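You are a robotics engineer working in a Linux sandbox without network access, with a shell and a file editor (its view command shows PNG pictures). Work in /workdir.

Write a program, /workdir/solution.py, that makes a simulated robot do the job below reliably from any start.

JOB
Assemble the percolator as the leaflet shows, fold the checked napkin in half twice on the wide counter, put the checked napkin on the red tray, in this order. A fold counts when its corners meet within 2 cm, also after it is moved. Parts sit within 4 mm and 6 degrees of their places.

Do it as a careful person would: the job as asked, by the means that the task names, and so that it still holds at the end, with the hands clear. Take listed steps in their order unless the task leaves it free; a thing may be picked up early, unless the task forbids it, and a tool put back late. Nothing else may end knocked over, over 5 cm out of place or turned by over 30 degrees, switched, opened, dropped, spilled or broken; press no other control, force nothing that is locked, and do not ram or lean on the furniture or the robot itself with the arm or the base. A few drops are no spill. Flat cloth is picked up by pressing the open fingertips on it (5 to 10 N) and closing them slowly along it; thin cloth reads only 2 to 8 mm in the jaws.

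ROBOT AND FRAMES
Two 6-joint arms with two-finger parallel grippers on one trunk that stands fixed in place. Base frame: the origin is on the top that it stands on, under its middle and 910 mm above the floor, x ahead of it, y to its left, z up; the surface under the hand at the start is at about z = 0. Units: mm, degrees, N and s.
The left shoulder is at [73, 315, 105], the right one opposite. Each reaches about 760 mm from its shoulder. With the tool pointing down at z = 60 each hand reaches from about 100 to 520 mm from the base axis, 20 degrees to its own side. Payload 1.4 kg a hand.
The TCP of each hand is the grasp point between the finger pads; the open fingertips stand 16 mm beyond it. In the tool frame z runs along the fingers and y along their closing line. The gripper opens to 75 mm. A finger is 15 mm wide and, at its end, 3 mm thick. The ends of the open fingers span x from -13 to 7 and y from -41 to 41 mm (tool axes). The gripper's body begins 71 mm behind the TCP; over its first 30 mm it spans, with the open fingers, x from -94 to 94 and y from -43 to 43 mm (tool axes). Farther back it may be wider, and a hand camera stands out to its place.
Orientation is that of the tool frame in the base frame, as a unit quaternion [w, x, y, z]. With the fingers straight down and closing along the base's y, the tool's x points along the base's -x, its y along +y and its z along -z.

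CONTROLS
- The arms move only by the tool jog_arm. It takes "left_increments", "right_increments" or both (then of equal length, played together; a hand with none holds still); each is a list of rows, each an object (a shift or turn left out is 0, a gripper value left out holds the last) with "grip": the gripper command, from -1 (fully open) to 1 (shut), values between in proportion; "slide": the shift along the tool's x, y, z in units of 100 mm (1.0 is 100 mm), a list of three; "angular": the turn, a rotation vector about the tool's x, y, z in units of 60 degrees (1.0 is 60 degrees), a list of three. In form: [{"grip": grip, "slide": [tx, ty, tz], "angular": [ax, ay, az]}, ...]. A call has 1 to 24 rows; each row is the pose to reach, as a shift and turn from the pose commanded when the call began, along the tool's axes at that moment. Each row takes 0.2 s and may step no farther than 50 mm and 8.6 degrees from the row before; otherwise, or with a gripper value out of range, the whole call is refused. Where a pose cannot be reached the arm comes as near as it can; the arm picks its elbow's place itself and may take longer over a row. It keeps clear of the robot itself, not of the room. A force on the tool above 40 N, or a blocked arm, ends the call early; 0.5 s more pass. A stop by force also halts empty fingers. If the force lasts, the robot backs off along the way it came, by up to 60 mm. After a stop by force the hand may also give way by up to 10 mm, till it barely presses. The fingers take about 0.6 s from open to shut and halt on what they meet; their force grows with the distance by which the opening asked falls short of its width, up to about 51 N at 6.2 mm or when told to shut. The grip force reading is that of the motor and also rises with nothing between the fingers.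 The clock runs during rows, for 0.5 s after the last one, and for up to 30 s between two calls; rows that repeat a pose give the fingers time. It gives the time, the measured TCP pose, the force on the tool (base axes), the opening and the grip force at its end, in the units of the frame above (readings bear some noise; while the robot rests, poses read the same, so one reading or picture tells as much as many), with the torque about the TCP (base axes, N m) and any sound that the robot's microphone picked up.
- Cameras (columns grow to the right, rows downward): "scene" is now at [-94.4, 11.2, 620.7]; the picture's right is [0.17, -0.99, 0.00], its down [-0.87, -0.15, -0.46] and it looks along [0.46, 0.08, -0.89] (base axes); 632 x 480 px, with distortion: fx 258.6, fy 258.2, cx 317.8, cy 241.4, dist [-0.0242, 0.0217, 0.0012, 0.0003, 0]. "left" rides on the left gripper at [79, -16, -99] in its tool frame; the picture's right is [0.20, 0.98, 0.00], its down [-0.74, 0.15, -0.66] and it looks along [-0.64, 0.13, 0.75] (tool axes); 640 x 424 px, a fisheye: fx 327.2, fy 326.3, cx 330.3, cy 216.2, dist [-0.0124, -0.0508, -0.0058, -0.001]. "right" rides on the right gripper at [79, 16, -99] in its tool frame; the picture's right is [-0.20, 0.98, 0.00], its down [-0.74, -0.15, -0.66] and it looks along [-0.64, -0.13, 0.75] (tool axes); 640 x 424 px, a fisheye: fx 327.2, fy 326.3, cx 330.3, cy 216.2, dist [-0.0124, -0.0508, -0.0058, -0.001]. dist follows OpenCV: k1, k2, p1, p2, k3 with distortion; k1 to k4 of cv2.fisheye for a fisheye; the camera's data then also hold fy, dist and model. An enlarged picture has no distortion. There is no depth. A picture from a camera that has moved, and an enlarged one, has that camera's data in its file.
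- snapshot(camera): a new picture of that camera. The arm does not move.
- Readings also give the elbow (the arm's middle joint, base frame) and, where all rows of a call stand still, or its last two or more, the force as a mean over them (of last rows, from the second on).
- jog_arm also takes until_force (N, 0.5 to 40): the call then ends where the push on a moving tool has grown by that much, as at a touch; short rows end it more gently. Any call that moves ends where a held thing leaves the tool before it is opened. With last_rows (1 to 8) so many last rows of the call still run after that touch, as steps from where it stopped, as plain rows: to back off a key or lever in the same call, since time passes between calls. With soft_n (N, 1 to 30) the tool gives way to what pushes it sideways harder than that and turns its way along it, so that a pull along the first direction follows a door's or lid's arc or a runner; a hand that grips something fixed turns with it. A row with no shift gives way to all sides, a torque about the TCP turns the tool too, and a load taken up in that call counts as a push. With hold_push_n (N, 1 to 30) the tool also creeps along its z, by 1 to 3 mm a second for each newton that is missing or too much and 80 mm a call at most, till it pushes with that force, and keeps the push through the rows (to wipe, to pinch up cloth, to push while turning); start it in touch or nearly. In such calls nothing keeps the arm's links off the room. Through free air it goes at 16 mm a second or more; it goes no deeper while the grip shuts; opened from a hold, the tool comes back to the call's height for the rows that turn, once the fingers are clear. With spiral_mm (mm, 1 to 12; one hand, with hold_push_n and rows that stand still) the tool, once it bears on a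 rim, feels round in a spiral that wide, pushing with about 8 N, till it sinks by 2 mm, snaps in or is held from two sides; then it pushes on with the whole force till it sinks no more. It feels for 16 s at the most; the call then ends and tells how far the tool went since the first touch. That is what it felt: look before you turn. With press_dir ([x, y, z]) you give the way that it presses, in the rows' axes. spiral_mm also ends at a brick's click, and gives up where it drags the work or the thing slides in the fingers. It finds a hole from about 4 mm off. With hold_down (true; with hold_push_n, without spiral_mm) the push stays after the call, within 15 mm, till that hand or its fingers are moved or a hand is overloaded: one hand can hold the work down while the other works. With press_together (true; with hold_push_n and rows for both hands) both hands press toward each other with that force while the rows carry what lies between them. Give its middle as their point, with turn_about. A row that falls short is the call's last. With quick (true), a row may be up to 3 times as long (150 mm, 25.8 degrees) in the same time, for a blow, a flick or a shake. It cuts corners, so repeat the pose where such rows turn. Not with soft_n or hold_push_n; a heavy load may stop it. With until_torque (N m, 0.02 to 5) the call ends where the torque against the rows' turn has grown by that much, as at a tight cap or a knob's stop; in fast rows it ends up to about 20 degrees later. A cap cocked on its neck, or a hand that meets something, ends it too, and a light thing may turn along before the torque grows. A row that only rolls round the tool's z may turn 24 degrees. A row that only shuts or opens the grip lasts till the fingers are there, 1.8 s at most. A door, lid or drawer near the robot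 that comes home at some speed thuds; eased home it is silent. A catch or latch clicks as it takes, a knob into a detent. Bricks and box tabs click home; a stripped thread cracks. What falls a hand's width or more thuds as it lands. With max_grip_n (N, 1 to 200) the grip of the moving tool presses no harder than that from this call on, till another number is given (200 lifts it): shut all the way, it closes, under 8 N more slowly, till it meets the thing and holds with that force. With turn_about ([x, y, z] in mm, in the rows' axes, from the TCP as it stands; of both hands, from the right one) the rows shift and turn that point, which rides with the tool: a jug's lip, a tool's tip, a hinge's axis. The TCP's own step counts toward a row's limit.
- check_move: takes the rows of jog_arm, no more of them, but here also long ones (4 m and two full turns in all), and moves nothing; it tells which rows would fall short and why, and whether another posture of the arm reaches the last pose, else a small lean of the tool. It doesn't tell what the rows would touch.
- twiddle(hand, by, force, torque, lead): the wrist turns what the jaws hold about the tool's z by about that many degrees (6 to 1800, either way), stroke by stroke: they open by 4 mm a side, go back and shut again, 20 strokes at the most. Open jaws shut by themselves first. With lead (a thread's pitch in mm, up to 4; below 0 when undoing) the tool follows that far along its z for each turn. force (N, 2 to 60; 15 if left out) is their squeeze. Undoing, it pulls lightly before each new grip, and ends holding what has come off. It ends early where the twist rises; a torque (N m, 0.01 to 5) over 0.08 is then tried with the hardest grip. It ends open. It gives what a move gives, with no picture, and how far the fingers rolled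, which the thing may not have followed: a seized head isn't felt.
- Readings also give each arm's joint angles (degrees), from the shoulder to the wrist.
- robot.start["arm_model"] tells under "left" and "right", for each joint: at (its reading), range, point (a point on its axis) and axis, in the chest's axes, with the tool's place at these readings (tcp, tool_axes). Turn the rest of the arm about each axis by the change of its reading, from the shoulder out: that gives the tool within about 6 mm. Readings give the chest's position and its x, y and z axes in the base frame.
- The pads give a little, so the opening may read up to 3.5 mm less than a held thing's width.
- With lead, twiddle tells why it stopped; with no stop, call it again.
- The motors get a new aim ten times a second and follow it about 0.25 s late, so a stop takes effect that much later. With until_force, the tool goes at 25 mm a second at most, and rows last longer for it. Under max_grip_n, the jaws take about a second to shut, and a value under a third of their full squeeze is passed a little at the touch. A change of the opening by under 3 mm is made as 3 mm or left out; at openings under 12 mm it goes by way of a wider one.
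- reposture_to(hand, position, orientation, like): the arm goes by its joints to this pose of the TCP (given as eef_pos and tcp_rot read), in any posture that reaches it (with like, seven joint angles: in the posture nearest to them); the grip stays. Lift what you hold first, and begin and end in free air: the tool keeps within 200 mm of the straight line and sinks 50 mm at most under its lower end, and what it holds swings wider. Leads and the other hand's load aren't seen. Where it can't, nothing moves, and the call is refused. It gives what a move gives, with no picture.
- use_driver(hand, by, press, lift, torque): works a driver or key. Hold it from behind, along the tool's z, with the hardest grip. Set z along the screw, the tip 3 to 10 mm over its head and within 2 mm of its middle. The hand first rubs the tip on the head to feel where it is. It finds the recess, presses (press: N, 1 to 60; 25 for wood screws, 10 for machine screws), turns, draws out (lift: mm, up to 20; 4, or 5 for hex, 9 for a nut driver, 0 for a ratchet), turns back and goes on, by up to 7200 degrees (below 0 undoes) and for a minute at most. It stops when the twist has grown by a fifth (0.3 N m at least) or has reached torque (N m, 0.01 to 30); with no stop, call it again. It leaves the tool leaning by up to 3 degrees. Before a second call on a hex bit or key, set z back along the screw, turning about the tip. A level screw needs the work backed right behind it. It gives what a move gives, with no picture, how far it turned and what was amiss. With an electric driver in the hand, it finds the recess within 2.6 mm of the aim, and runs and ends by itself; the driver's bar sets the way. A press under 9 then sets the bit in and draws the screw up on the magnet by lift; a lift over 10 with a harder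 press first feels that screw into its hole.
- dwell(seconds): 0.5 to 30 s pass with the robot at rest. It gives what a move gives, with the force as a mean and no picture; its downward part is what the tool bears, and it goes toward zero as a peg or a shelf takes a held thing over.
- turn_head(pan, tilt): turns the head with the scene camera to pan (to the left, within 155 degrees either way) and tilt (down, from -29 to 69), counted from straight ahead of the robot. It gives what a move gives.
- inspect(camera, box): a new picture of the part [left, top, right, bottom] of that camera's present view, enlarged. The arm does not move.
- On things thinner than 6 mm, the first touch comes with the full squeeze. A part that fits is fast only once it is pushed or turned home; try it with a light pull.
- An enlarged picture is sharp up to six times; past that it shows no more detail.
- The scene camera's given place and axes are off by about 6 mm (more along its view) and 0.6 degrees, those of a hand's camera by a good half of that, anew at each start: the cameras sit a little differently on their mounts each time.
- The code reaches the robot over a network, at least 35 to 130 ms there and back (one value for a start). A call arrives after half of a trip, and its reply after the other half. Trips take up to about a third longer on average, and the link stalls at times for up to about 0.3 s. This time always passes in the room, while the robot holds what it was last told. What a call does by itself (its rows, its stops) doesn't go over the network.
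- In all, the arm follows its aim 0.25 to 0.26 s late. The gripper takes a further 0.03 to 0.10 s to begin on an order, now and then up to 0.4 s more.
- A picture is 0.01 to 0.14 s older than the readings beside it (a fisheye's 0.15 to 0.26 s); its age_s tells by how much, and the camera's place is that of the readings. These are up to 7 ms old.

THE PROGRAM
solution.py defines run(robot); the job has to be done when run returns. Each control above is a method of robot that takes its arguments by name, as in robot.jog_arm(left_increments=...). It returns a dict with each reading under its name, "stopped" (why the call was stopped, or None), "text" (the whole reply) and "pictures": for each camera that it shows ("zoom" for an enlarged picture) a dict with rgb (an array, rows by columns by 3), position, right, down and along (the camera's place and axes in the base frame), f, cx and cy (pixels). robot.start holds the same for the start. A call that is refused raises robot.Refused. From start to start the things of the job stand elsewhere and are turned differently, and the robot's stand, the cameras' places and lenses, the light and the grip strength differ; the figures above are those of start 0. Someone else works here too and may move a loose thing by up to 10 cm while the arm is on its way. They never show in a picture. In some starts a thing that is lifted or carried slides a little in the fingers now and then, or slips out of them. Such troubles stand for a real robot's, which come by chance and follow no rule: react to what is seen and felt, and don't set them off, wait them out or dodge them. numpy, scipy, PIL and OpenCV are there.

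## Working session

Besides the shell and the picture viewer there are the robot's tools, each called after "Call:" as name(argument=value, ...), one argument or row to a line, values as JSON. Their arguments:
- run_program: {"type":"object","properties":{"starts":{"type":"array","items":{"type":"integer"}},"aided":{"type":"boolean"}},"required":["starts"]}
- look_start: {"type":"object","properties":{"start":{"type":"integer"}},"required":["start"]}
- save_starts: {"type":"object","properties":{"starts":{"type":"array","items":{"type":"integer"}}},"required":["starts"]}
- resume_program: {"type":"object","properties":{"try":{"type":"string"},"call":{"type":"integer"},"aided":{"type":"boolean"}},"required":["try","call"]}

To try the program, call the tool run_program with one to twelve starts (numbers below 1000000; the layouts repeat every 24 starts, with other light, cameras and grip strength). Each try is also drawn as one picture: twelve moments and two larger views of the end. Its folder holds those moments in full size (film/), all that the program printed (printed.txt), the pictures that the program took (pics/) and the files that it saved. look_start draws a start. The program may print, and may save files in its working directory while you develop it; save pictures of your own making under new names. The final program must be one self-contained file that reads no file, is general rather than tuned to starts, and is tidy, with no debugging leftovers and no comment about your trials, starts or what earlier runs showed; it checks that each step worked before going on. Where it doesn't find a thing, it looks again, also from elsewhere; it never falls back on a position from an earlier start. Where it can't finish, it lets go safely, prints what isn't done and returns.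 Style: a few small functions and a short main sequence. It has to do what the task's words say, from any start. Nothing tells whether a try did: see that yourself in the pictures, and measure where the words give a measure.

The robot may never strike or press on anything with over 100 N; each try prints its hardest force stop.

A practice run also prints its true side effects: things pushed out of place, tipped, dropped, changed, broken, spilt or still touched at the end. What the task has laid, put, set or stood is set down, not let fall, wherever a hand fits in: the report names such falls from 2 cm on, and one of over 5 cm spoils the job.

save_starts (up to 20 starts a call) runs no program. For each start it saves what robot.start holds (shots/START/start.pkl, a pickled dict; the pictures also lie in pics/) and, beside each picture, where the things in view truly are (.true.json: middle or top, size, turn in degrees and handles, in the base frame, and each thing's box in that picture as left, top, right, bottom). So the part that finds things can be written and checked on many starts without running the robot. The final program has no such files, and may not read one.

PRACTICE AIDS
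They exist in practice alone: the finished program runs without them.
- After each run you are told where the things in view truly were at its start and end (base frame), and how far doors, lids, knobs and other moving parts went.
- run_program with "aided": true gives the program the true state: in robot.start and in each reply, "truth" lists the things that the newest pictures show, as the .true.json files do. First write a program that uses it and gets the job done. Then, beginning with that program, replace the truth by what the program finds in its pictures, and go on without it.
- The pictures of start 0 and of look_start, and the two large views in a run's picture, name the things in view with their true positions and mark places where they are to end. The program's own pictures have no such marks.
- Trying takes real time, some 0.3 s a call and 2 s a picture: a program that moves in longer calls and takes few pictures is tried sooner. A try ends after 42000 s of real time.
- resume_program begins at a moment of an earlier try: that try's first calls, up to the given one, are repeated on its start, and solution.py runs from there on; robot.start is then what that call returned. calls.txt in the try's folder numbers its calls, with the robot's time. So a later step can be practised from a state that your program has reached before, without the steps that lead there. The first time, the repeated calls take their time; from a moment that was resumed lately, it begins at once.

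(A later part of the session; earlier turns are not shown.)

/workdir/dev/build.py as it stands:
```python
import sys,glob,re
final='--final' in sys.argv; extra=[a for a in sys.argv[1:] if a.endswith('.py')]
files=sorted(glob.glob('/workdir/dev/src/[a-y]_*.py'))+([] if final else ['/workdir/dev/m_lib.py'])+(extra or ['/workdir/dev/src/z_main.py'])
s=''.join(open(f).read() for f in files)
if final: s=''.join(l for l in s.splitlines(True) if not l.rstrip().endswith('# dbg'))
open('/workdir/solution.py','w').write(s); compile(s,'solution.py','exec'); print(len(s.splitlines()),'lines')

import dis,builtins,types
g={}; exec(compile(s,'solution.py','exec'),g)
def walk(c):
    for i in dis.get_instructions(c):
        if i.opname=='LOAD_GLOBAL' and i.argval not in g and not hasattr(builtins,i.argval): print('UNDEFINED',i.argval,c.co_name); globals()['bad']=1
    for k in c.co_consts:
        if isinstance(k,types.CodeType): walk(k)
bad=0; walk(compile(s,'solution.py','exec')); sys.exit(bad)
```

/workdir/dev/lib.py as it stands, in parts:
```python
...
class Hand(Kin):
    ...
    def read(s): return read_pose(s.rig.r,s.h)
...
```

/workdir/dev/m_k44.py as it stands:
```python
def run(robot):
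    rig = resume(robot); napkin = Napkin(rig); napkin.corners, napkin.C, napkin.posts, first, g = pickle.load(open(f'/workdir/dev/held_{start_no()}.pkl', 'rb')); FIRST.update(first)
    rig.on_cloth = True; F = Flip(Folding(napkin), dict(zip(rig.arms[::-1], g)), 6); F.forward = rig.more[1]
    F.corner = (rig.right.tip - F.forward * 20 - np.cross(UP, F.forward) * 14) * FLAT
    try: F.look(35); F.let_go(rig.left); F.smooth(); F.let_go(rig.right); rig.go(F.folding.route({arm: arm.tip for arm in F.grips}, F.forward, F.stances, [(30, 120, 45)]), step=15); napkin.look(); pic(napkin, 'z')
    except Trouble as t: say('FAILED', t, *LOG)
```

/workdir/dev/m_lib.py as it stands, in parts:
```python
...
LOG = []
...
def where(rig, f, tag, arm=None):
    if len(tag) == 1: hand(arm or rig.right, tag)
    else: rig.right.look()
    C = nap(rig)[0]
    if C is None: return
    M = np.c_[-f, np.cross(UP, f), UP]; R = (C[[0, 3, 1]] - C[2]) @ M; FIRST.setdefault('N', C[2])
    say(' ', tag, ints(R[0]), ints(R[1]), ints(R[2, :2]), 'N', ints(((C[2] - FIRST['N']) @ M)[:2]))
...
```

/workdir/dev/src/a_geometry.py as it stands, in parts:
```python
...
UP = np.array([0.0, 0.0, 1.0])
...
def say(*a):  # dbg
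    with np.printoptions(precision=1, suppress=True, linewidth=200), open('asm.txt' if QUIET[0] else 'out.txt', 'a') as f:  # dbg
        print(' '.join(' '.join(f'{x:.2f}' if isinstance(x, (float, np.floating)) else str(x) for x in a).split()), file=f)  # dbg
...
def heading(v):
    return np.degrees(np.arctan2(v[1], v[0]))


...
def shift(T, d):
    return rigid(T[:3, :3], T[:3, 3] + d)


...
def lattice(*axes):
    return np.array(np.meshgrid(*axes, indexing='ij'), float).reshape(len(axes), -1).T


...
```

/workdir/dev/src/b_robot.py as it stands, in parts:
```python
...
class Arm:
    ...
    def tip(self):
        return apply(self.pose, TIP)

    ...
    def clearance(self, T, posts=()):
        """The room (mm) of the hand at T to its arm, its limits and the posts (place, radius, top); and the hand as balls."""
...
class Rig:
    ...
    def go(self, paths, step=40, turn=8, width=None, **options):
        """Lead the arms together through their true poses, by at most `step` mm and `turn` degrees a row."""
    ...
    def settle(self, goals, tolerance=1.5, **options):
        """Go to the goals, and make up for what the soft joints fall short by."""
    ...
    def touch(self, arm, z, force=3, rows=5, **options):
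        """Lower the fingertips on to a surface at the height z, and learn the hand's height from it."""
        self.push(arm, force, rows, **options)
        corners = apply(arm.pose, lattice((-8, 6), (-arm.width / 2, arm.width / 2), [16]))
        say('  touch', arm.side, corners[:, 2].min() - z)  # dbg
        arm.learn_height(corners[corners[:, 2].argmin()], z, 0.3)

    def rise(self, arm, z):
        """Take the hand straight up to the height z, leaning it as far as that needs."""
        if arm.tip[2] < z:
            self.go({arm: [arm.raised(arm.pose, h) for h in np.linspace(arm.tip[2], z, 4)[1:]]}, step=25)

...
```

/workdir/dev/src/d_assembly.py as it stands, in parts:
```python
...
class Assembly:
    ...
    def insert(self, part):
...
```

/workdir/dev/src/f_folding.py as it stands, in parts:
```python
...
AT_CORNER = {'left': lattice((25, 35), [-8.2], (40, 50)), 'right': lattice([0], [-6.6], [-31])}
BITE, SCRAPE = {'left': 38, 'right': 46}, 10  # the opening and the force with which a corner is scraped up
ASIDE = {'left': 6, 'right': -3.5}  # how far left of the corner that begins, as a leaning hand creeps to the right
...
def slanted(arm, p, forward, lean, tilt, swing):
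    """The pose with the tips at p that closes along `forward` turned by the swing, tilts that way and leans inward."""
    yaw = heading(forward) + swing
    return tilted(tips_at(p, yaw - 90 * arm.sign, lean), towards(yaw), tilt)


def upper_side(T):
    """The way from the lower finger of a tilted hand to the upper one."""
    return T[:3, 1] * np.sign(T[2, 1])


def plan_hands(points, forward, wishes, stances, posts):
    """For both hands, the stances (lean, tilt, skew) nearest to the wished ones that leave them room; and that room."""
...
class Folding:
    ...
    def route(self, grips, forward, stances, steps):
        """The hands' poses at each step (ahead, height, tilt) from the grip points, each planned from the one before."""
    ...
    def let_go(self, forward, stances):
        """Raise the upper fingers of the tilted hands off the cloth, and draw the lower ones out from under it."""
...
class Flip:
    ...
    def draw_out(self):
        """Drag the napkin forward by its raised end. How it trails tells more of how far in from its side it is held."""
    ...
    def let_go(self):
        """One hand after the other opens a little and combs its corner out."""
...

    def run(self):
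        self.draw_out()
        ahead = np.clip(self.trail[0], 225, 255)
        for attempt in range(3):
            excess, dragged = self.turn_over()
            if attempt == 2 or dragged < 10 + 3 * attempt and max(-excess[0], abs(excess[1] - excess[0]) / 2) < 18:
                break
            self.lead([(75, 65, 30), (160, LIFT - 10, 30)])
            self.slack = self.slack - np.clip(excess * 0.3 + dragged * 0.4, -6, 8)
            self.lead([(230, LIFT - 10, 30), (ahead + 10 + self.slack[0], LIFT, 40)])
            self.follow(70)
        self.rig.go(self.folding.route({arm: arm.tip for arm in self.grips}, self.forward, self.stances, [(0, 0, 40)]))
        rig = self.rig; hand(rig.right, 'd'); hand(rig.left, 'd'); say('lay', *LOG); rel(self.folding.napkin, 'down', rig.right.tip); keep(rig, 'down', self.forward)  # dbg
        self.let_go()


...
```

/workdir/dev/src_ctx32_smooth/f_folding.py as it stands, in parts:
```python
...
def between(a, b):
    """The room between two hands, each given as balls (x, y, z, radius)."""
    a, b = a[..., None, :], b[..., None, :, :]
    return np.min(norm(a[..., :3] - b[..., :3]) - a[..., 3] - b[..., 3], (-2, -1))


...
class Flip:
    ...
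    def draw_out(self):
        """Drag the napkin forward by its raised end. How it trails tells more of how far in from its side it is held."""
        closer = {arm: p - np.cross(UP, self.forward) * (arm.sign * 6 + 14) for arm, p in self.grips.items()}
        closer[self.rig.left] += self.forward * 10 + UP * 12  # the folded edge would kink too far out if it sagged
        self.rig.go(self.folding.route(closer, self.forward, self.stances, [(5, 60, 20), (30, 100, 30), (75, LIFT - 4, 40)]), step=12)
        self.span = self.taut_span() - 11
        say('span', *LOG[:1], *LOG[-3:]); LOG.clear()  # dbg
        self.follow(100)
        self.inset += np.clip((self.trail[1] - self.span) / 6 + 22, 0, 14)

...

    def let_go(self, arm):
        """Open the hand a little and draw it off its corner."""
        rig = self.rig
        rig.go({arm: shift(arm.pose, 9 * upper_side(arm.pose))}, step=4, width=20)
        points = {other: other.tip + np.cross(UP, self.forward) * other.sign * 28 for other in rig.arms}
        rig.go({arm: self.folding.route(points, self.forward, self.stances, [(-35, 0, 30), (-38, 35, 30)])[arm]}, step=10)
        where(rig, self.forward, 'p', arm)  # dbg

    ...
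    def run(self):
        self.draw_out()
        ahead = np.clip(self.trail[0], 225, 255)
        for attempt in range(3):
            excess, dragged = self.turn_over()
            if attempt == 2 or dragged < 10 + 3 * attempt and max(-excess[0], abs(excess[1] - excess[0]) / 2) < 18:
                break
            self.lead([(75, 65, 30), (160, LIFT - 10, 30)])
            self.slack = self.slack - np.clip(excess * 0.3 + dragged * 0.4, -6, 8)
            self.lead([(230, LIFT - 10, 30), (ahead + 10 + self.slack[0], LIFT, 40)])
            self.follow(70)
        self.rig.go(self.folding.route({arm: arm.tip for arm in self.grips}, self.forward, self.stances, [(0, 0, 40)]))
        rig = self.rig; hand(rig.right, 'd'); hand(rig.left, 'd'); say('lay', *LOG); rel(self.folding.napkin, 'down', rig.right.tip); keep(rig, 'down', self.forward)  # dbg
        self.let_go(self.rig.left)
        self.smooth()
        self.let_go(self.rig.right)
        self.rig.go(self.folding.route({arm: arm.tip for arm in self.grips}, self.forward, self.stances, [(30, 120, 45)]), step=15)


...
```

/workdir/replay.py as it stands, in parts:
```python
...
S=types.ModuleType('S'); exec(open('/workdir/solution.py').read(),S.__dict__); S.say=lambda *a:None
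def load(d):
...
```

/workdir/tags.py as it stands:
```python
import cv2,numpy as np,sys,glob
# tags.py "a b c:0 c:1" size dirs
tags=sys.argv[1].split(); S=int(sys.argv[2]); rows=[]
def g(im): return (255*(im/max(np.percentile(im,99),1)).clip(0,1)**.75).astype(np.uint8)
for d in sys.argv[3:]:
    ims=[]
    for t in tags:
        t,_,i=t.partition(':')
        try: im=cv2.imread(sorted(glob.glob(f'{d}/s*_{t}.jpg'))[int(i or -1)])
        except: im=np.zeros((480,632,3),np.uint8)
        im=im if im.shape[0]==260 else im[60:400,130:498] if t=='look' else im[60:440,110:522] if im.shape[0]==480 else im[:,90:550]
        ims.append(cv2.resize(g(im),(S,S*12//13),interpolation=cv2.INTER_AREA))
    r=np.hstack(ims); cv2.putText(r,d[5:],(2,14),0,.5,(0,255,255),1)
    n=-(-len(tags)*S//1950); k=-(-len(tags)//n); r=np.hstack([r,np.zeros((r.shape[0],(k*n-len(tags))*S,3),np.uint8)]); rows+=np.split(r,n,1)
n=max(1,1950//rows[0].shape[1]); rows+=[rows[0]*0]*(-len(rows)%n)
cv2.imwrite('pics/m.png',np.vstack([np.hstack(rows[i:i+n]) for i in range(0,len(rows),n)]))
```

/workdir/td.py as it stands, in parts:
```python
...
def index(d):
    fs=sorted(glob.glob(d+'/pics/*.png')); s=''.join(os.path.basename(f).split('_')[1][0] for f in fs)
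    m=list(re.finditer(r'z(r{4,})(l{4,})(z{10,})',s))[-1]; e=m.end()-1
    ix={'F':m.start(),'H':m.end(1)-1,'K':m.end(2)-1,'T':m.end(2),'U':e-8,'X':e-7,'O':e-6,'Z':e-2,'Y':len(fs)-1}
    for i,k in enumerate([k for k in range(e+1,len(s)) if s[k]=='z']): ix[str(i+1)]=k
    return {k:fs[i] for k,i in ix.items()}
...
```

```bash
cd /workdir && cp -r dev/src dev/src_ctx32_198 && cp dev/src_ctx32_smooth/*.py dev/src/ && sed -i 's|/ 6 + 22, 0, 14)|/ 6 + 23, 1, 14)|' dev/src/f_folding.py && python3 dev/build.py dev/m_k44.py; tail -8 runs/195_*/out.txt | cut -c1-200; grep -n -A12 "^def keep\|^def resume" dev/*.py | cut -c1-220 | grep -v "^dev/final" | head -40; grep -n -A8 "^def tips_at\|^def tilted" dev/src/*.py | cut -c1-200; grep -n -A4 "^HAND_BALLS" dev/src/*.py
```

```text
1881 lines
resumed with stored state
p [-14,6,30] [-13,6,32] [-6,-2] N [0,0]
stroke 0 0 0 0 0 0 0 0 0
p [-7,-1,3] [3,-2,1] [-6,-2] N [0,0]
look [ 385. -151.] -7 [171. 162.] gaps 3 8 10 7 9 4 [[4,0],[4,-1],[-3,1],[-5,-1]] z 36 # 10
dev/m_lib.py:13:def keep(rig, *more):
dev/m_lib.py-14-    pickle.dump(([(a.offsets, a.bias, a.mount, a.cov) for a in rig.arms], dict(rig.robot.start)), open(f'/workdir/dev/cal_{start_no()}.pkl', 'wb'))
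dev/m_lib.py-15-    if more: pickle.dump(more[1:], open(f'/workdir/dev/{more[0]}_{start_no()}.pkl', 'wb'))
dev/m_lib.py-16-    pickle.dump(([(a.offsets, a.bias, a.mount, a.cov) for a in rig.arms], more), open(f'/workdir/dev/st/{start_no()}_{rig.robot.t:.1f}.pkl', 'wb'))
dev/m_lib.py:17:def resume(robot):
dev/m_lib.py-18-    cal, start = pickle.load(open(f'/workdir/dev/cal_{start_no()}.pkl', 'rb')); log = Log(robot); now = log.start; log.start = start; rig = Rig(log)
dev/m_lib.py-19-    import glob; fs = glob.glob(f'/workdir/dev/st/{start_no()}_*.pkl'); off = lambda f: abs(float(f[:-4].split('_')[-1]) - now['t'])
dev/m_lib.py-20-    if fs and off(min(fs, key=off)) < 1.5: cal, rig.more = pickle.load(open(min(fs, key=off), 'rb')); say('resumed with stored state')
dev/m_lib.py-21-    for a, c in zip(rig.arms, cal): a.offsets, a.bias, a.mount, a.cov = c; a.update(now)
dev/m_lib.py-22-    return rig
dev/m_lib.py-23-def close(arm, tag):
dev/m_lib.py-24-    v = arm.look(apply(arm.pose, lattice((-30, 50), (-60, 60), (-10, 20)))); cv2.imwrite(f's{arm.rig.robot.n:03d}_{tag}.jpg', cv2.resize(v.rgb[..., ::-1].astype(np.uint8), (632, 480)))
dev/m_lib.py-25-def run_no(): return int(os.path.basename(os.getcwd().split('_start')[0]))
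dev/m_lib.py-26-def report(N):
dev/m_lib.py-27-    C, t = nap(N.rig)
dev/m_lib.py-28-    if C is None: say('look', N.middle[:2].round(), N.sides.round(), '#', N.rig.robot.n); return
dev/m_lib.py-29-    D = norm(C[:, None] - C); f = N.forward; rel = (C - C.mean(0)) @ np.c_[f, np.cross(UP, f)]
dev/src/a_geometry.py:121:def tips_at(p, yaw, lean=0):
dev/src/a_geometry.py-122-    """Tool pose with the fingertips at p, pointing down but leaning towards yaw."""
dev/src/a_geometry.py-123-    R = Rotation.from_euler('ZY', [yaw, 180 - lean], degrees=True).as_matrix()
dev/src/a_geometry.py-124-    return rigid(R, np.asarray(p, float) - R @ TIP)
dev/src/a_geometry.py-125-
dev/src/a_geometry.py-126-
dev/src/a_geometry.py:127:def tilted(T, way, degrees):
dev/src/a_geometry.py-128-    """The tool pose T, turned about its fingertips so that it points more that way."""
dev/src/a_geometry.py-129-    R = rotvec(np.cross(way, UP) * np.radians(degrees)) @ T[:3, :3]
dev/src/a_geometry.py-130-    return rigid(R, apply(T, TIP) - R @ TIP)
dev/src/a_geometry.py-131-
dev/src/a_geometry.py-132-
dev/src/a_geometry.py-133-# ---------------------------------------------------------------- pictures
dev/src/a_geometry.py-134-
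dev/src/a_geometry.py-135-def sample(image, uv):
dev/src/b_robot.py:13:HAND_BALLS = np.array([(-15, 22, -25, 24), (-15, -22, -25, 24), (-20, 34, -72, 26), (-20, -34, -72, 26),
dev/src/b_robot.py-14-                       (-68, 32, -74, 26), (-68, -32, -74, 26), (-50, 0, -110, 42), (30, 0, -120, 15), (80, 0, -114, 32)], float)
dev/src/b_robot.py-15-
dev/src/b_robot.py-16-
dev/src/b_robot.py-17-def read_pose(reply, side):
```

```bash
cd /workdir && cat > st.py <<'E'
import pickle,sys,numpy as np
from replay import S,load
def state(n):
    rig,view,shots,fw,L=load(f'runs/184_start{n}'); corners,C,posts,first,g=pickle.load(open(f'dev/held_{n}.pkl','rb'))
    m=[l for l in L if l.startswith('look')][-1]; m=np.array([*map(float,m[m.index('[')+1:m.index(']')].split()),0]); left=np.cross(S.UP,fw); N=m-85*fw-85*left
    st,room=S.plan_hands({rig.right:N+fw*18+left*14+S.UP*15,rig.left:N+fw*18+left*130+S.UP*23},fw,dict.fromkeys(rig.arms,(30,40,0)),S.IN_AIR,posts)
    return rig,fw,left,N,posts,st
if __name__=='__main__':
  for n in map(int,sys.argv[1:]):
    rig,fw,left,N,posts,st=state(n); print(n,N.round()[:2],round(S.heading(fw)),'pot',posts[0][0][:2].round(),*st.values())
    for rs in [st[rig.right],(50,40,0)]:
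      r,hold=rig.right.clearance(S.slanted(rig.right,N+fw*18+left*14+S.UP*15,fw,*rs),posts); print(' right',rs,round(r))
      for stance in [(30,0,0),(45,0,0),(30,-20,0),(45,20,0)]:
        out=[]
        for f,l in [(100,70),(75,90),(50,110),(30,135),(10,160)]:
            room,body=rig.left.clearance(S.slanted(rig.left,N+fw*f+left*l,fw,*stance),posts); out.append(f'{room:.0f}/{S.between(body,hold):.0f}')
        print('  ',stance,*out)
E
python3 st.py 192 203
```

```text
192 [ 244. -257.] -7 pot [362. 116.] [ 5. 20.  0.] [45. 40.  0.]
 right [ 5. 20.  0.] 20
   (30, 0, 0) -9/2 39/-23 39/-24 39/4 31/30
   (45, 0, 0) 1/3 1/-6 1/5 1/32 1/58
   (30, -20, 0) -199/38 -199/16 9/-1 35/5 19/26
   (45, 20, 0) -1/-19 -1/-8 -1/11 -1/30 -1/56
 right (50, 40, 0) -103
   (30, 0, 0) -9/54 39/58 39/69 39/87 31/110
   (45, 0, 0) 1/73 1/80 1/94 1/116 1/139
   (30, -20, 0) -199/74 -199/76 9/81 35/98 19/116
   (45, 20, 0) -1/56 -1/73 -1/92 -1/116 -1/140
203 [ 287. -221.] -9 pot [409.  74.] [35. 20.  0.] [20. 40.  0.]
 right [35. 20.  0.] 27
   (30, 0, 0) -199/23 8/22 -7/34 -18/59 -32/84
   (45, 0, 0) 1/43 -6/48 -20/62 -27/87 -31/112
   (30, -20, 0) -199/56 -199/45 -199/45 -32/61 -32/82
   (45, 20, 0) -1/33 -5/48 -14/66 -32/87 -26/111
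 right (50, 40, 0) -8
   (30, 0, 0) -199/54 8/58 -7/69 -18/87 -32/110
   (45, 0, 0) 1/73 -6/80 -20/94 -27/116 -31/139
   (30, -20, 0) -199/74 -199/76 -199/81 -32/98 -32/116
   (45, 20, 0) -1/56 -5/73 -14/92 -32/116 -26/140
```

```bash
cd /workdir && cat > st2.py <<'E'
from st import *
import time
for n in map(int,sys.argv[1:]):
    try: rig,fw,left,N,posts,st=state(n)
    except Exception as e: print(n,e); continue
    r,hold=rig.right.clearance(S.slanted(rig.right,N+fw*18+left*14+S.UP*15,fw,*st[rig.right]),posts); R=[]; t=time.time()
    stances=S.lattice((10,25,40),(-15,0,15,30),(0,25,50,75))
    for stance in stances:
        out=[]
        for f,l in [(100,70),(75,90),(50,110),(30,135),(10,160)]:
            room,body=rig.left.clearance(S.slanted(rig.left,N+fw*f+left*l,fw,*stance),posts); out.append(min(room,S.between(body,hold)-10))
        R.append(out)
    R=np.array(R); k=R.min(1).argmax(); j=R[:,1:].min(1).argmax()
    print(n,N.round()[:2],st[rig.right],'all',stances[k],R[k].round(),'| from 2nd',stances[j],R[j,1:].min().round(),'| each',R.max(0).round(),f'{time.time()-t:.1f}s')
E
python3 st2.py 192 193 194 195 196 197 198 199 200 201 202 203
```

```text
192 [ 244. -257.] [ 5. 20.  0.] all [ 40. -15.  25.] [ 9. -2. -8.  9. 13.] | from 2nd [ 40. -15.   0.] -5.0 | each [ 9.  1. -5. 12. 20.] 0.9s
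193 [ 285. -258.] [45. 20.  0.] all [ 40. -15.  75.] [13. 13. 13. 13. 13.] | from 2nd [ 25. -15.  75.] 23.0 | each [14. 41. 48. 48. 54.] 1.0s
194 [ 280. -273.] [30. 20.  0.] all [ 25. -15.  50.] [29. 28. 27. 39. 48.] | from 2nd [ 25. -15.  50.] 27.0 | each [29. 28. 29. 48. 52.] 1.0s
195 [ 287. -136.] [30. 40.  0.] all [25.  0. 50.] [20. 23. 26. 28. 29.] | from 2nd [10.  0. 75.] 24.0 | each [44. 45. 45. 35. 32.] 0.6s
196 [ 272. -232.] [30. 20.  0.] all [ 25. -15.  50.] [29. 28. 27. 39. 48.] | from 2nd [ 10. -15.  75.] 29.0 | each [29. 29. 29. 48. 52.] 0.8s
197 [ 291. -241.] [40. 30.  0.] all [ 25. -15.  50.] [42. 43. 48. 48. 48.] | from 2nd [ 10. -15.  75.] 44.0 | each [42. 48. 50. 52. 56.] 0.9s
198 [ 282. -245.] [30. 20.  0.] all [ 25. -15.  75.] [24. 20. 28. 48. 48.] | from 2nd [ 25. -15.  50.] 27.0 | each [24. 28. 29. 48. 52.] 1.0s
199 [ 256. -251.] [30. 10.  0.] all [ 25. -15.  50.] [14. 16. 17. 35. 41.] | from 2nd [ 25. -15.  50.] 16.0 | each [14. 16. 26. 44. 52.] 0.9s
200 [ 271. -326.] [25. 20.  0.] all [ 40. -15.  50.] [13. 13. 13. 13. 13.] | from 2nd [ 40. -15.  50.] 13.0 | each [13. 13. 19. 39. 52.] 1.3s
201 [ 292. -242.] [40. 30.  0.] all [ 25. -15.  50.] [42. 43. 48. 48. 48.] | from 2nd [ 25. -15.  25.] 46.0 | each [42. 48. 50. 52. 64.] 0.8s
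202 [ 288. -206.] [25. 30.  0.] all [ 25. -15.  50.] [36. 30. 32. 39. 48.] | from 2nd [ 10. -15.  75.] 30.0 | each [36. 37. 32. 40. 52.] 0.8s
203 [ 287. -221.] [35. 20.  0.] all [ 25. -15.  75.] [29. 27. 37. 48. 33.] | from 2nd [ 25. -15.  50.] 35.0 | each [29. 36. 37. 52. 50.] 0.9s
```

```bash
cd /workdir && python3 - <<'E'
p='dev/src/f_folding.py'
s=open(p).read()
a=s.index('    def let_go(self, arm):'); b=s.index('    def run(self):\n        self.draw_out()')
s=s[:a]+'''    def let_go(self, arm, *onward):
        """Open the hand a little, draw it off its corner, and take it on through the further steps."""
        rig = self.rig
        rig.go({arm: shift(arm.pose, 9 * upper_side(arm.pose))}, step=4, width=20)
        points = {other: other.tip + np.cross(UP, self.forward) * other.sign * 28 for other in rig.arms}
        rig.go({arm: self.folding.route(points, self.forward, self.stances, [(-35, 0, 30), (-38, 35, 30), *onward])[arm]}, step=10)
        where(rig, self.forward, 'p', arm)  # dbg

    def smooth(self):
        """Stroke out the hump that the left hand's grip has left, just above the flat cloth, as far as there is room."""
        rig, (arm, other), left = self.rig, self.rig.arms, np.cross(UP, self.forward)
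        places = self.corner + np.linspace(self.forward * 12 + left * 165, self.forward * 75 + left * 60, 7)
        holding = other.clearance(other.pose)[1]

        def is_free(T):
            room, body = arm.clearance(T, self.folding.napkin.posts)
            return min(room, between(body, holding) - 8) > 8

        strokes = [list(takewhile(is_free, (slanted(arm, p, self.forward, *stance) for p in places))) for stance in STROKING]
        say('stroke', *map(len, strokes))  # dbg
        if stroke := max(strokes, key=len)[::-1]:
            rig.go({arm: [shift(stroke[-1], UP * 55), shift(stroke[0], UP * 55), shift(stroke[0], UP * 20)]}, step=15)
            rig.touch(arm, 3, 2, 8)
            hover = UP * (arm.tip[2] + HOVER)
            rig.settle({arm: shift(arm.pose, UP * HOVER)}, 1)
            for T in stroke[1:]:
                rig.go({arm: shift(T, hover)}, step=8)
                LOG.append(round(arm.tip[2] - hover[2], 1))  # dbg
            say(*LOG); LOG.clear(); where(rig, self.forward, 's', other)  # dbg
        rig.rise(arm, 180)

'''+s[b:]
s=s.replace('''        self.let_go(self.rig.right)
        self.rig.go(self.folding.route({arm: arm.tip for arm in self.grips}, self.forward, self.stances, [(30, 120, 45)]), step=15)
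''','''        self.let_go(self.rig.right, (-8, 155, 45))
''')
s=s.replace("BITE, SCRAPE =","STROKING = lattice((25, 40), (0, -15), (50, 25, 75))\nHOVER = 5  # how far above the flat cloth the fingertips stroke it\nBITE, SCRAPE =")
open(p,'w').write(s)
p='dev/m_k44.py'
s=open(p).read()
s=s.replace("F.let_go(rig.right); rig.go(F.folding.route({arm: arm.tip for arm in F.grips}, F.forward, F.stances, [(30, 120, 45)]), step=15);","F.let_go(rig.right, (-8, 155, 45));")
open(p,'w').write(s)
E
python3 dev/build.py dev/m_k44.py; grep -A5 "^def where" dev/m_lib.py | cut -c1-300
```

```text
1881 lines
def where(rig, f, tag, arm=None):
    if len(tag) == 1: hand(arm or rig.right, tag)
    else: rig.right.look()
    C = nap(rig)[0]
    if C is None: return
    M = np.c_[-f, np.cross(UP, f), UP]; R = (C[[0, 3, 1]] - C[2]) @ M; FIRST.setdefault('N', C[2])
```

Call:
resume_program(
  try="184_start203",
  call=236,
  aided=true,
)

```text
start 203: the program ran to its end; ended at 346 s after 22 calls; force stops 0; side effects: none; picture: runs/199_start203/film.png
truly, at the start (base frame, mm): percolator middle [404.0, 77.0, 58.0], turned 5.0 degrees; pump stem middle [363.0, 315.0, 56.0], turned -113.0 degrees; coil spring middle [336.0, 396.0, 12.0], turned -113.0 degrees; coffee strainer middle [417.0, 429.0, 22.0], turned -113.0 degrees; spreader disc middle [295.0, 480.0, 10.0], turned -113.0 degrees; percolator lid middle [254.0, 362.0, 24.0], turned -113.0 degrees; checked napkin middle [370.0, -179.0, 0.0], its own corners [[169.0, -30.0, 1.0], [223.0, -369.0, 1.0], [562.0, -322.0, 1.0], [508.0, 17.0, 1.0]], 100% lying open; wide counter top [400.0, 70.0, 0.0], turned -90.0 degrees; red tray top [330.0, 393.0, 4.0], turned -113.0 degrees; red tray middle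 [330.0, 393.0, 6.0], turned -113.0 degrees; microwave door middle [481.0, -493.0, 144.0], turned to 0.0 degrees (shut 0.0, open 100.0); microwave time dial middle [236.0, -468.0, 149.0], turned to 0.0 degrees (shut 0.0, open 330.0); microwave stop button middle [258.0, -477.0, 47.0], slid to -0.0 (shut 0.0, open 2.0); microwave start button middle [214.0, -477.0, 47.0], slid to -0.0 (shut 0.0, open 2.0); percolator leaflet middle [710.0, 234.0, 133.0], turned -89.0 degrees; microwave turntable middle [472.0, -663.0, 49.0], turned to 0.0 degrees (shut 0.0, open 90.0)
truly, at the end (base frame, mm): percolator middle [404.0, 77.0, 58.0], turned 5.0 degrees; pump stem middle [363.0, 315.0, 56.0], turned -113.0 degrees; coil spring middle [336.0, 396.0, 12.0], turned -113.0 degrees; coffee strainer middle [417.0, 429.0, 22.0], turned -113.0 degrees; spreader disc middle [295.0, 480.0, 10.0], turned -113.0 degrees; percolator lid middle [254.0, 362.0, 24.0], turned -113.0 degrees; checked napkin middle [385.0, -143.0, 5.0], its own corners [[307.0, -222.0, 3.0], [312.0, -223.0, 1.0], [306.0, -219.0, 1.0], [303.0, -224.0, 1.0]], 25% lying open; wide counter top [400.0, 70.0, 0.0], turned -90.0 degrees; red tray top [330.0, 393.0, 4.0], turned -113.0 degrees; microwave time dial middle [236.0, -468.0, 149.0], turned to 0.0 degrees (shut 0.0, open 330.0); microwave door middle [481.0, -493.0, 144.0], turned to 0.0 degrees (shut 0.0, open 100.0); microwave stop button middle [258.0, -477.0, 47.0], slid to -0.0 (shut 0.0, open 2.0); red tray middle [330.0, 393.0, 6.0], turned -113.0 degrees; microwave start button middle [214.0, -477.0, 47.0], slid to -0.0 (shut 0.0, open 2.0); glass dish middle [425.0, -678.0, 296.0], turned 180.0 degrees
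truly, parts that move: microwave door turns from 0 (shut) to 100 (open) degrees: 0 at the start, 0 to 0 on the way, 0 at the end; microwave time dial turns from 0 (shut) to 330 (open) degrees: 0 at the start, 0 to 0 on the way, 0 at the end; microwave stop button slides from 0 (shut) to 2 (open) mm: -0 at the start, -0 to -0 on the way, -0 at the end; microwave start button slides from 0 (shut) to 2 (open) mm: -0 at the start, -0 to -0 on the way, -0 at the end; microwave turntable turns from 0 (shut) to 90 (open) degrees: 0 at the start, 0 to 0 on the way, 0 at the end; toaster cancel button slides from 0 (shut) to 2 (open) mm: -0 at the start, -0 to -0 on the way, -0 at the end
```

Call:
resume_program(
  try="184_start197",
  call=234,
  aided=true,
)

```text
start 197: the program ran to its end; ended at 331 s after 22 calls; force stops 0; side effects: none; picture: runs/200_start197/film.png
truly, at the start (base frame, mm): percolator middle [386.0, 98.0, 58.0], turned -168.0 degrees; pump stem middle [278.0, 461.0, 56.0], turned 86.0 degrees; coil spring middle [329.0, 393.0, 12.0], turned 86.0 degrees; coffee strainer middle [263.0, 336.0, 22.0], turned 86.0 degrees; spreader disc middle [394.0, 326.0, 10.0], turned 86.0 degrees; percolator lid middle [395.0, 450.0, 24.0], turned 86.0 degrees; checked napkin middle [353.0, -197.0, 0.0], its own corners [[136.0, -73.0, 1.0], [228.0, -403.0, 1.0], [560.0, -318.0, 1.0], [468.0, 12.0, 1.0]], 100% lying open; wide counter top [400.0, 70.0, 0.0], turned -90.0 degrees; red tray top [333.0, 397.0, 4.0], turned 86.0 degrees; red tray middle [333.0, 397.0, 6.0], turned 86.0 degrees; microwave door middle [481.0, -493.0, 144.0], turned to 0.0 degrees (shut 0.0, open 100.0); microwave time dial middle [236.0, -468.0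, 149.0], turned to 0.0 degrees (shut 0.0, open 330.0); microwave stop button middle [258.0, -477.0, 47.0], slid to -0.0 (shut 0.0, open 2.0); orange t-shirt middle [195.0, 794.0, 2.0], its own corners (two of the hem, then the upper outer ends) [[362.0, 1025.0, 2.0], [29.0, 1025.0, 2.0], [-57.0, 679.0, 3.0], [447.0, 679.0, 3.0]], the middle of its top edge [195.0, 591.0, 2.0], 100% lying open; microwave start button middle [214.0, -477.0, 47.0], slid to -0.0 (shut 0.0, open 2.0); microwave turntable middle [472.0, -663.0, 49.0], turned to 0.0 degrees (shut 0.0, open 90.0)
truly, at the end (base frame, mm): percolator middle [386.0, 98.0, 58.0], turned -168.0 degrees; pump stem middle [278.0, 461.0, 56.0], turned 86.0 degrees; coil spring middle [329.0, 393.0, 12.0], turned 86.0 degrees; coffee strainer middle [263.0, 336.0, 22.0], turned 86.0 degrees; spreader disc middle [394.0, 326.0, 10.0], turned 86.0 degrees; percolator lid middle [395.0, 450.0, 24.0], turned 86.0 degrees; checked napkin middle [360.0, -157.0, 4.0], its own corners [[302.0, -248.0, 12.0], [308.0, -251.0, 1.0], [297.0, -245.0, 2.0], [308.0, -249.0, 11.0]], 26% lying open; red tray top [333.0, 397.0, 4.0], turned 86.0 degrees; microwave time dial middle [236.0, -468.0, 149.0], turned to 0.0 degrees (shut 0.0, open 330.0); microwave door middle [481.0, -493.0, 144.0], turned to 0.0 degrees (shut 0.0, open 100.0); microwave stop button middle [258.0, -477.0, 47.0], slid to -0.0 (shut 0.0, open 2.0); microwave start button middle [214.0, -477.0, 47.0], slid to -0.0 (shut 0.0, open 2.0); red tray middle [333.0, 397.0, 6.0], turned 86.0 degrees; glass dish middle [425.0, -678.0, 296.0], turned 180.0 degrees
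truly, parts that move: microwave door turns from 0 (shut) to 100 (open) degrees: 0 at the start, 0 to 0 on the way, 0 at the end; microwave time dial turns from 0 (shut) to 330 (open) degrees: 0 at the start, 0 to 0 on the way, 0 at the end; microwave stop button slides from 0 (shut) to 2 (open) mm: -0 at the start, -0 to -0 on the way, -0 at the end; microwave start button slides from 0 (shut) to 2 (open) mm: -0 at the start, -0 to -0 on the way, -0 at the end; microwave turntable turns from 0 (shut) to 90 (open) degrees: 0 at the start, 0 to 0 on the way, 0 at the end; toaster cancel button slides from 0 (shut) to 2 (open) mm: -0 at the start, -0 to -0 on the way, -0 at the end
```

Call:
resume_program(
  try="184_start192",
  call=246,
  aided=true,
)

```text
start 192: the program ran to its end; ended at 360 s after 22 calls; force stops 0; side effects: none; picture: runs/201_start192/film.png
truly, at the start (base frame, mm): percolator middle [365.0, 108.0, 58.0], turned 176.0 degrees; pump stem middle [224.0, 380.0, 56.0], turned 122.0 degrees; coil spring middle [305.0, 354.0, 12.0], turned 122.0 degrees; coffee strainer middle [285.0, 269.0, 22.0], turned 122.0 degrees; spreader disc middle [397.0, 338.0, 10.0], turned 122.0 degrees; percolator lid middle [326.0, 440.0, 24.0], turned 122.0 degrees; checked napkin middle [422.0, -206.0, 0.0], its own corners [[238.0, -36.0, 1.0], [255.0, -379.0, 1.0], [597.0, -368.0, 1.0], [579.0, -26.0, 1.0]], 100% lying open; wide counter top [400.0, 70.0, 0.0], turned -90.0 degrees; red tray top [307.0, 360.0, 4.0], turned 122.0 degrees; red tray middle [307.0, 360.0, 6.0], turned 122.0 degrees; microwave door middle [481.0, -493.0, 144.0], turned to 0.0 degrees (shut 0.0, open 100.0); microwave time dial middle [236.0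, -468.0, 149.0], turned to 0.0 degrees (shut 0.0, open 330.0); microwave stop button middle [258.0, -477.0, 47.0], slid to -0.0 (shut 0.0, open 2.0); microwave start button middle [214.0, -477.0, 47.0], slid to -0.0 (shut 0.0, open 2.0); orange t-shirt middle [195.0, 794.0, 2.0], its own corners (two of the hem, then the upper outer ends) [[362.0, 1025.0, 2.0], [29.0, 1025.0, 2.0], [-57.0, 679.0, 3.0], [447.0, 679.0, 3.0]], the middle of its top edge [195.0, 591.0, 2.0], 100% lying open; microwave turntable middle [472.0, -663.0, 49.0], turned to 0.0 degrees (shut 0.0, open 90.0)
truly, at the end (base frame, mm): percolator middle [365.0, 108.0, 58.0], turned 176.0 degrees; pump stem middle [224.0, 380.0, 56.0], turned 122.0 degrees; coil spring middle [305.0, 354.0, 12.0], turned 122.0 degrees; coffee strainer middle [285.0, 269.0, 22.0], turned 122.0 degrees; spreader disc middle [397.0, 338.0, 10.0], turned 122.0 degrees; percolator lid middle [326.0, 440.0, 24.0], turned 122.0 degrees; checked napkin middle [325.0, -185.0, 6.0], its own corners [[243.0, -249.0, 6.0], [247.0, -255.0, 1.0], [240.0, -252.0, 1.0], [243.0, -251.0, 14.0]], 26% lying open; wide counter top [400.0, 70.0, 0.0], turned -90.0 degrees; red tray top [307.0, 360.0, 4.0], turned 122.0 degrees; microwave time dial middle [236.0, -468.0, 149.0], turned to 0.0 degrees (shut 0.0, open 330.0); microwave door middle [481.0, -493.0, 144.0], turned to 0.0 degrees (shut 0.0, open 100.0); microwave stop button middle [258.0, -477.0, 47.0], slid to -0.0 (shut 0.0, open 2.0); microwave start button middle [214.0, -477.0, 47.0], slid to -0.0 (shut 0.0, open 2.0); red tray middle [307.0, 360.0, 6.0], turned 122.0 degrees; glass dish middle [425.0, -678.0, 296.0], turned 180.0 degrees
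truly, parts that move: microwave door turns from 0 (shut) to 100 (open) degrees: 0 at the start, 0 to 0 on the way, 0 at the end; microwave time dial turns from 0 (shut) to 330 (open) degrees: 0 at the start, 0 to 0 on the way, 0 at the end; microwave stop button slides from 0 (shut) to 2 (open) mm: -0 at the start, -0 to -0 on the way, -0 at the end; microwave start button slides from 0 (shut) to 2 (open) mm: -0 at the start, -0 to -0 on the way, -0 at the end; microwave turntable turns from 0 (shut) to 90 (open) degrees: 0 at the start, 0 to 0 on the way, 0 at the end; toaster cancel button slides from 0 (shut) to 2 (open) mm: -0 at the start, -0 to -0 on the way, -0 at the end; toaster browning dial turns from 0 (shut) to 250 (open) degrees: 100 at the start, 100 to 100 on the way, 100 at the end
```

```bash
cd /workdir && for d in runs/199_* runs/200_* runs/201_*; do tail -n +2 $d/out.txt | cut -c1-160; done; python3 tags.py "z" 320 runs/19[5-7]_* runs/201_* runs/200_* runs/199_*
```

```text
p [-14,6,30] [-13,6,32] [-6,-2] N [0,0]
stroke 6 0 5 7 0 7 6 0 5 7 0 7
touch left 1.21
-7@296:20,14=1,-5 -4.10 -1.00 0.10 0.30 -0.10 -0.40
s [-16,4,30] [-15,4,32] [-7,-3] N [1,2]
p [-1,-3,2] [2,-5,0] [-7,-3] N [1,2]
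look [ 381. -149.] -5 [169. 165.] gaps 5 4 5 7 9 6 [[0,0],[5,-1],[-1,3],[-4,-2]] z 36 # 21
p [-16,3,21] [-20,0,13] [-11,-8] N [0,0]
stroke 6 4 5 7 7 7 5 5 4 7 7 7
touch left -0.80
-3@297:23,5=3,-5 -4.50 -0.60 -0.20 -0.60 0.90 -0.70
s [-16,4,21] [-20,0,13] [-11,-7] N [0,-1]
p [-5,-3,10] [-11,-4,9] [-11,-6] N [1,-2]
look [ 368. -154.] 8 [159. 171.] gaps 13 12 6 13 10 15 [[-2,0],[4,-3],[-6,4],[4,-1]] z 28 # 21
p [-13,11,16] [-16,14,12] [-7,-2] N [0,0]
stroke 2 2 3 5 0 4 3 3 2 6 0 4
touch left -1.03
-4@282:20,14=-0,-0 -0.90 0.80 0.50 0.20 -1.60
s [-13,11,17] [-16,14,13] [-7,-2] N [0,0]
p [-3,3,5] [-3,1,13] [-7,-2] N [34,-33]
look [ 337. -186.] -13 [160. 174.] gaps 9 7 8 8 14 13 [[-1,3],[4,-2],[-3,-1],[0,1]] z 33 # 21
```

View /workdir/pics/m.png

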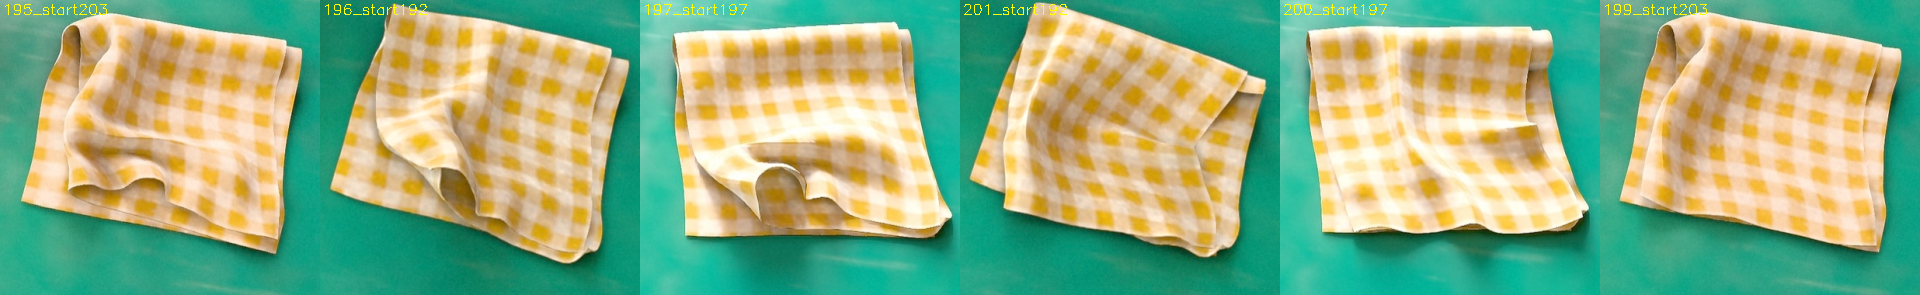

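```bash
cd /workdir && tail -n 2 runs/196_*/out.txt | cut -c1-150; python3 - <<'E'
import sys; sys.path.insert(0,'dev'); from ed import sub
sub('f_folding.py',"np.linspace(self.forward * 12 + left * 165, self.forward * 75 + left * 60, 7)","np.linspace(self.forward * 15 + left * 170, self.forward * 50 + left * 65, 7)",
"""            rig.settle({arm: shift(arm.pose, UP * HOVER)}, 1)
""","""            rig.go({arm: shift(arm.pose, UP * 15)}, step=8)
            rig.settle({arm: shift(stroke[0], hover + UP * 5)})
""")
E
python3 dev/build.py dev/m_k44.py
```

```text
p [-2,1,3] [-3,1,13] [-7,-2] N [32,-31]
look [ 342. -182.] -12 [173. 173.] gaps 7 4 10 8 14 13 [[-1,1],[4,-2],[-3,0],[0,1]] z 49 # 10
1882 lines
```

Call:
resume_program(
  try="184_start197",
  call=234,
  aided=true,
)

```text
start 197: the program ran to its end; ended at 332 s after 23 calls; force stops 0; side effects: none; picture: runs/202_start197/film.png
truly, at the start (base frame, mm): percolator middle [386.0, 98.0, 58.0], turned -168.0 degrees; pump stem middle [278.0, 461.0, 56.0], turned 86.0 degrees; coil spring middle [329.0, 393.0, 12.0], turned 86.0 degrees; coffee strainer middle [263.0, 336.0, 22.0], turned 86.0 degrees; spreader disc middle [394.0, 326.0, 10.0], turned 86.0 degrees; percolator lid middle [395.0, 450.0, 24.0], turned 86.0 degrees; checked napkin middle [353.0, -197.0, 0.0], its own corners [[136.0, -73.0, 1.0], [228.0, -403.0, 1.0], [560.0, -318.0, 1.0], [468.0, 12.0, 1.0]], 100% lying open; wide counter top [400.0, 70.0, 0.0], turned -90.0 degrees; red tray top [333.0, 397.0, 4.0], turned 86.0 degrees; red tray middle [333.0, 397.0, 6.0], turned 86.0 degrees; microwave door middle [481.0, -493.0, 144.0], turned to 0.0 degrees (shut 0.0, open 100.0); microwave time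 dial middle [236.0, -468.0, 149.0], turned to 0.0 degrees (shut 0.0, open 330.0); microwave stop button middle [258.0, -477.0, 47.0], slid to -0.0 (shut 0.0, open 2.0); orange t-shirt middle [195.0, 794.0, 2.0], its own corners (two of the hem, then the upper outer ends) [[362.0, 1025.0, 2.0], [29.0, 1025.0, 2.0], [-57.0, 679.0, 3.0], [447.0, 679.0, 3.0]], the middle of its top edge [195.0, 591.0, 2.0], 100% lying open; microwave start button middle [214.0, -477.0, 47.0], slid to -0.0 (shut 0.0, open 2.0); microwave turntable middle [472.0, -663.0, 49.0], turned to 0.0 degrees (shut 0.0, open 90.0)
truly, at the end (base frame, mm): percolator middle [386.0, 98.0, 58.0], turned -168.0 degrees; pump stem middle [278.0, 461.0, 56.0], turned 86.0 degrees; coil spring middle [329.0, 393.0, 12.0], turned 86.0 degrees; coffee strainer middle [263.0, 336.0, 22.0], turned 86.0 degrees; spreader disc middle [394.0, 326.0, 10.0], turned 86.0 degrees; percolator lid middle [395.0, 450.0, 24.0], turned 86.0 degrees; checked napkin middle [364.0, -159.0, 4.0], its own corners [[301.0, -247.0, 12.0], [309.0, -253.0, 1.0], [298.0, -245.0, 2.0], [308.0, -249.0, 11.0]], 26% lying open; red tray top [333.0, 397.0, 4.0], turned 86.0 degrees; microwave time dial middle [236.0, -468.0, 149.0], turned to 0.0 degrees (shut 0.0, open 330.0); microwave door middle [481.0, -493.0, 144.0], turned to 0.0 degrees (shut 0.0, open 100.0); microwave stop button middle [258.0, -477.0, 47.0], slid to -0.0 (shut 0.0, open 2.0); microwave start button middle [214.0, -477.0, 47.0], slid to -0.0 (shut 0.0, open 2.0); red tray middle [333.0, 397.0, 6.0], turned 86.0 degrees; glass dish middle [425.0, -678.0, 296.0], turned 180.0 degrees
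truly, parts that move: microwave door turns from 0 (shut) to 100 (open) degrees: 0 at the start, 0 to 0 on the way, 0 at the end; microwave time dial turns from 0 (shut) to 330 (open) degrees: 0 at the start, 0 to 0 on the way, 0 at the end; microwave stop button slides from 0 (shut) to 2 (open) mm: -0 at the start, -0 to -0 on the way, -0 at the end; microwave start button slides from 0 (shut) to 2 (open) mm: -0 at the start, -0 to -0 on the way, -0 at the end; microwave turntable turns from 0 (shut) to 90 (open) degrees: 0 at the start, 0 to 0 on the way, 0 at the end; toaster cancel button slides from 0 (shut) to 2 (open) mm: -0 at the start, -0 to -0 on the way, -0 at the end
```

Call:
resume_program(
  try="184_start192",
  call=246,
  aided=true,
)

```text
start 192: the program ran to its end; ended at 359 s after 21 calls; force stops 0; side effects: none; picture: runs/203_start192/film.png
truly, at the start (base frame, mm): percolator middle [365.0, 108.0, 58.0], turned 176.0 degrees; pump stem middle [224.0, 380.0, 56.0], turned 122.0 degrees; coil spring middle [305.0, 354.0, 12.0], turned 122.0 degrees; coffee strainer middle [285.0, 269.0, 22.0], turned 122.0 degrees; spreader disc middle [397.0, 338.0, 10.0], turned 122.0 degrees; percolator lid middle [326.0, 440.0, 24.0], turned 122.0 degrees; checked napkin middle [422.0, -206.0, 0.0], its own corners [[238.0, -36.0, 1.0], [255.0, -379.0, 1.0], [597.0, -368.0, 1.0], [579.0, -26.0, 1.0]], 100% lying open; wide counter top [400.0, 70.0, 0.0], turned -90.0 degrees; red tray top [307.0, 360.0, 4.0], turned 122.0 degrees; red tray middle [307.0, 360.0, 6.0], turned 122.0 degrees; microwave door middle [481.0, -493.0, 144.0], turned to 0.0 degrees (shut 0.0, open 100.0); microwave time dial middle [236.0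, -468.0, 149.0], turned to 0.0 degrees (shut 0.0, open 330.0); microwave stop button middle [258.0, -477.0, 47.0], slid to -0.0 (shut 0.0, open 2.0); microwave start button middle [214.0, -477.0, 47.0], slid to -0.0 (shut 0.0, open 2.0); orange t-shirt middle [195.0, 794.0, 2.0], its own corners (two of the hem, then the upper outer ends) [[362.0, 1025.0, 2.0], [29.0, 1025.0, 2.0], [-57.0, 679.0, 3.0], [447.0, 679.0, 3.0]], the middle of its top edge [195.0, 591.0, 2.0], 100% lying open; microwave turntable middle [472.0, -663.0, 49.0], turned to 0.0 degrees (shut 0.0, open 90.0)
truly, at the end (base frame, mm): percolator middle [365.0, 108.0, 58.0], turned 176.0 degrees; pump stem middle [224.0, 380.0, 56.0], turned 122.0 degrees; coil spring middle [305.0, 354.0, 12.0], turned 122.0 degrees; coffee strainer middle [285.0, 269.0, 22.0], turned 122.0 degrees; spreader disc middle [397.0, 338.0, 10.0], turned 122.0 degrees; percolator lid middle [326.0, 440.0, 24.0], turned 122.0 degrees; checked napkin middle [325.0, -189.0, 7.0], its own corners [[244.0, -248.0, 8.0], [244.0, -257.0, 1.0], [237.0, -254.0, 2.0], [239.0, -249.0, 15.0]], 26% lying open; wide counter top [400.0, 70.0, 0.0], turned -90.0 degrees; red tray top [307.0, 360.0, 4.0], turned 122.0 degrees; microwave time dial middle [236.0, -468.0, 149.0], turned to 0.0 degrees (shut 0.0, open 330.0); microwave door middle [481.0, -493.0, 144.0], turned to 0.0 degrees (shut 0.0, open 100.0); microwave stop button middle [258.0, -477.0, 47.0], slid to -0.0 (shut 0.0, open 2.0); microwave start button middle [214.0, -477.0, 47.0], slid to -0.0 (shut 0.0, open 2.0); red tray middle [307.0, 360.0, 6.0], turned 122.0 degrees; glass dish middle [425.0, -678.0, 296.0], turned 180.0 degrees
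truly, parts that move: microwave door turns from 0 (shut) to 100 (open) degrees: 0 at the start, 0 to 0 on the way, 0 at the end; microwave time dial turns from 0 (shut) to 330 (open) degrees: 0 at the start, 0 to 0 on the way, 0 at the end; microwave stop button slides from 0 (shut) to 2 (open) mm: -0 at the start, -0 to -0 on the way, -0 at the end; microwave start button slides from 0 (shut) to 2 (open) mm: -0 at the start, -0 to -0 on the way, -0 at the end; microwave turntable turns from 0 (shut) to 90 (open) degrees: 0 at the start, 0 to 0 on the way, 0 at the end; toaster cancel button slides from 0 (shut) to 2 (open) mm: -0 at the start, -0 to -0 on the way, -0 at the end; toaster browning dial turns from 0 (shut) to 250 (open) degrees: 100 at the start, 100 to 100 on the way, 100 at the end
```

```bash
cd /workdir && for d in runs/202_* runs/203_*; do tail -n +2 $d/out.txt | cut -c1-160; done; python3 tags.py "z" 400 runs/202_* runs/203_*
```

```text
p [-16,3,21] [-20,-1,13] [-11,-8] N [0,0]
stroke 4 4 5 7 7 6 5 5 4 7 7 6
touch left -1.04
-3@297:23,5=3,-5 2.20 0.00 0.30 2.10 -2.10 -0.40
s [-16,3,19] [-20,-1,11] [-11,-8] N [0,0]
p [-3,-2,10] [-10,-4,9] [-11,-8] N [0,-2]
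look [ 371. -156.] 7 [163. 171.] gaps 15 11 7 14 11 14 [[-3,2],[4,-5],[-6,4],[4,-1]] z 20 # 22
p [-13,11,16] [-16,14,12] [-7,-2] N [0,0]
stroke 2 2 3 5 0 4 3 4 2 5 0 4
touch left -0.56
-4@282:20,14=-0,-0 2.60 1.80 0.30 -3.00
s [-12,11,14] [-15,14,10] [-6,-2] N [-1,0]
p [-6,7,6] [-1,5,13] [-7,-2] N [37,-35]
look [ 336. -188.] -13 [169. 173.] gaps 11 11 9 8 17 14 [[2,5],[4,-4],[-3,-3],[-3,2]] z 37 # 20
```

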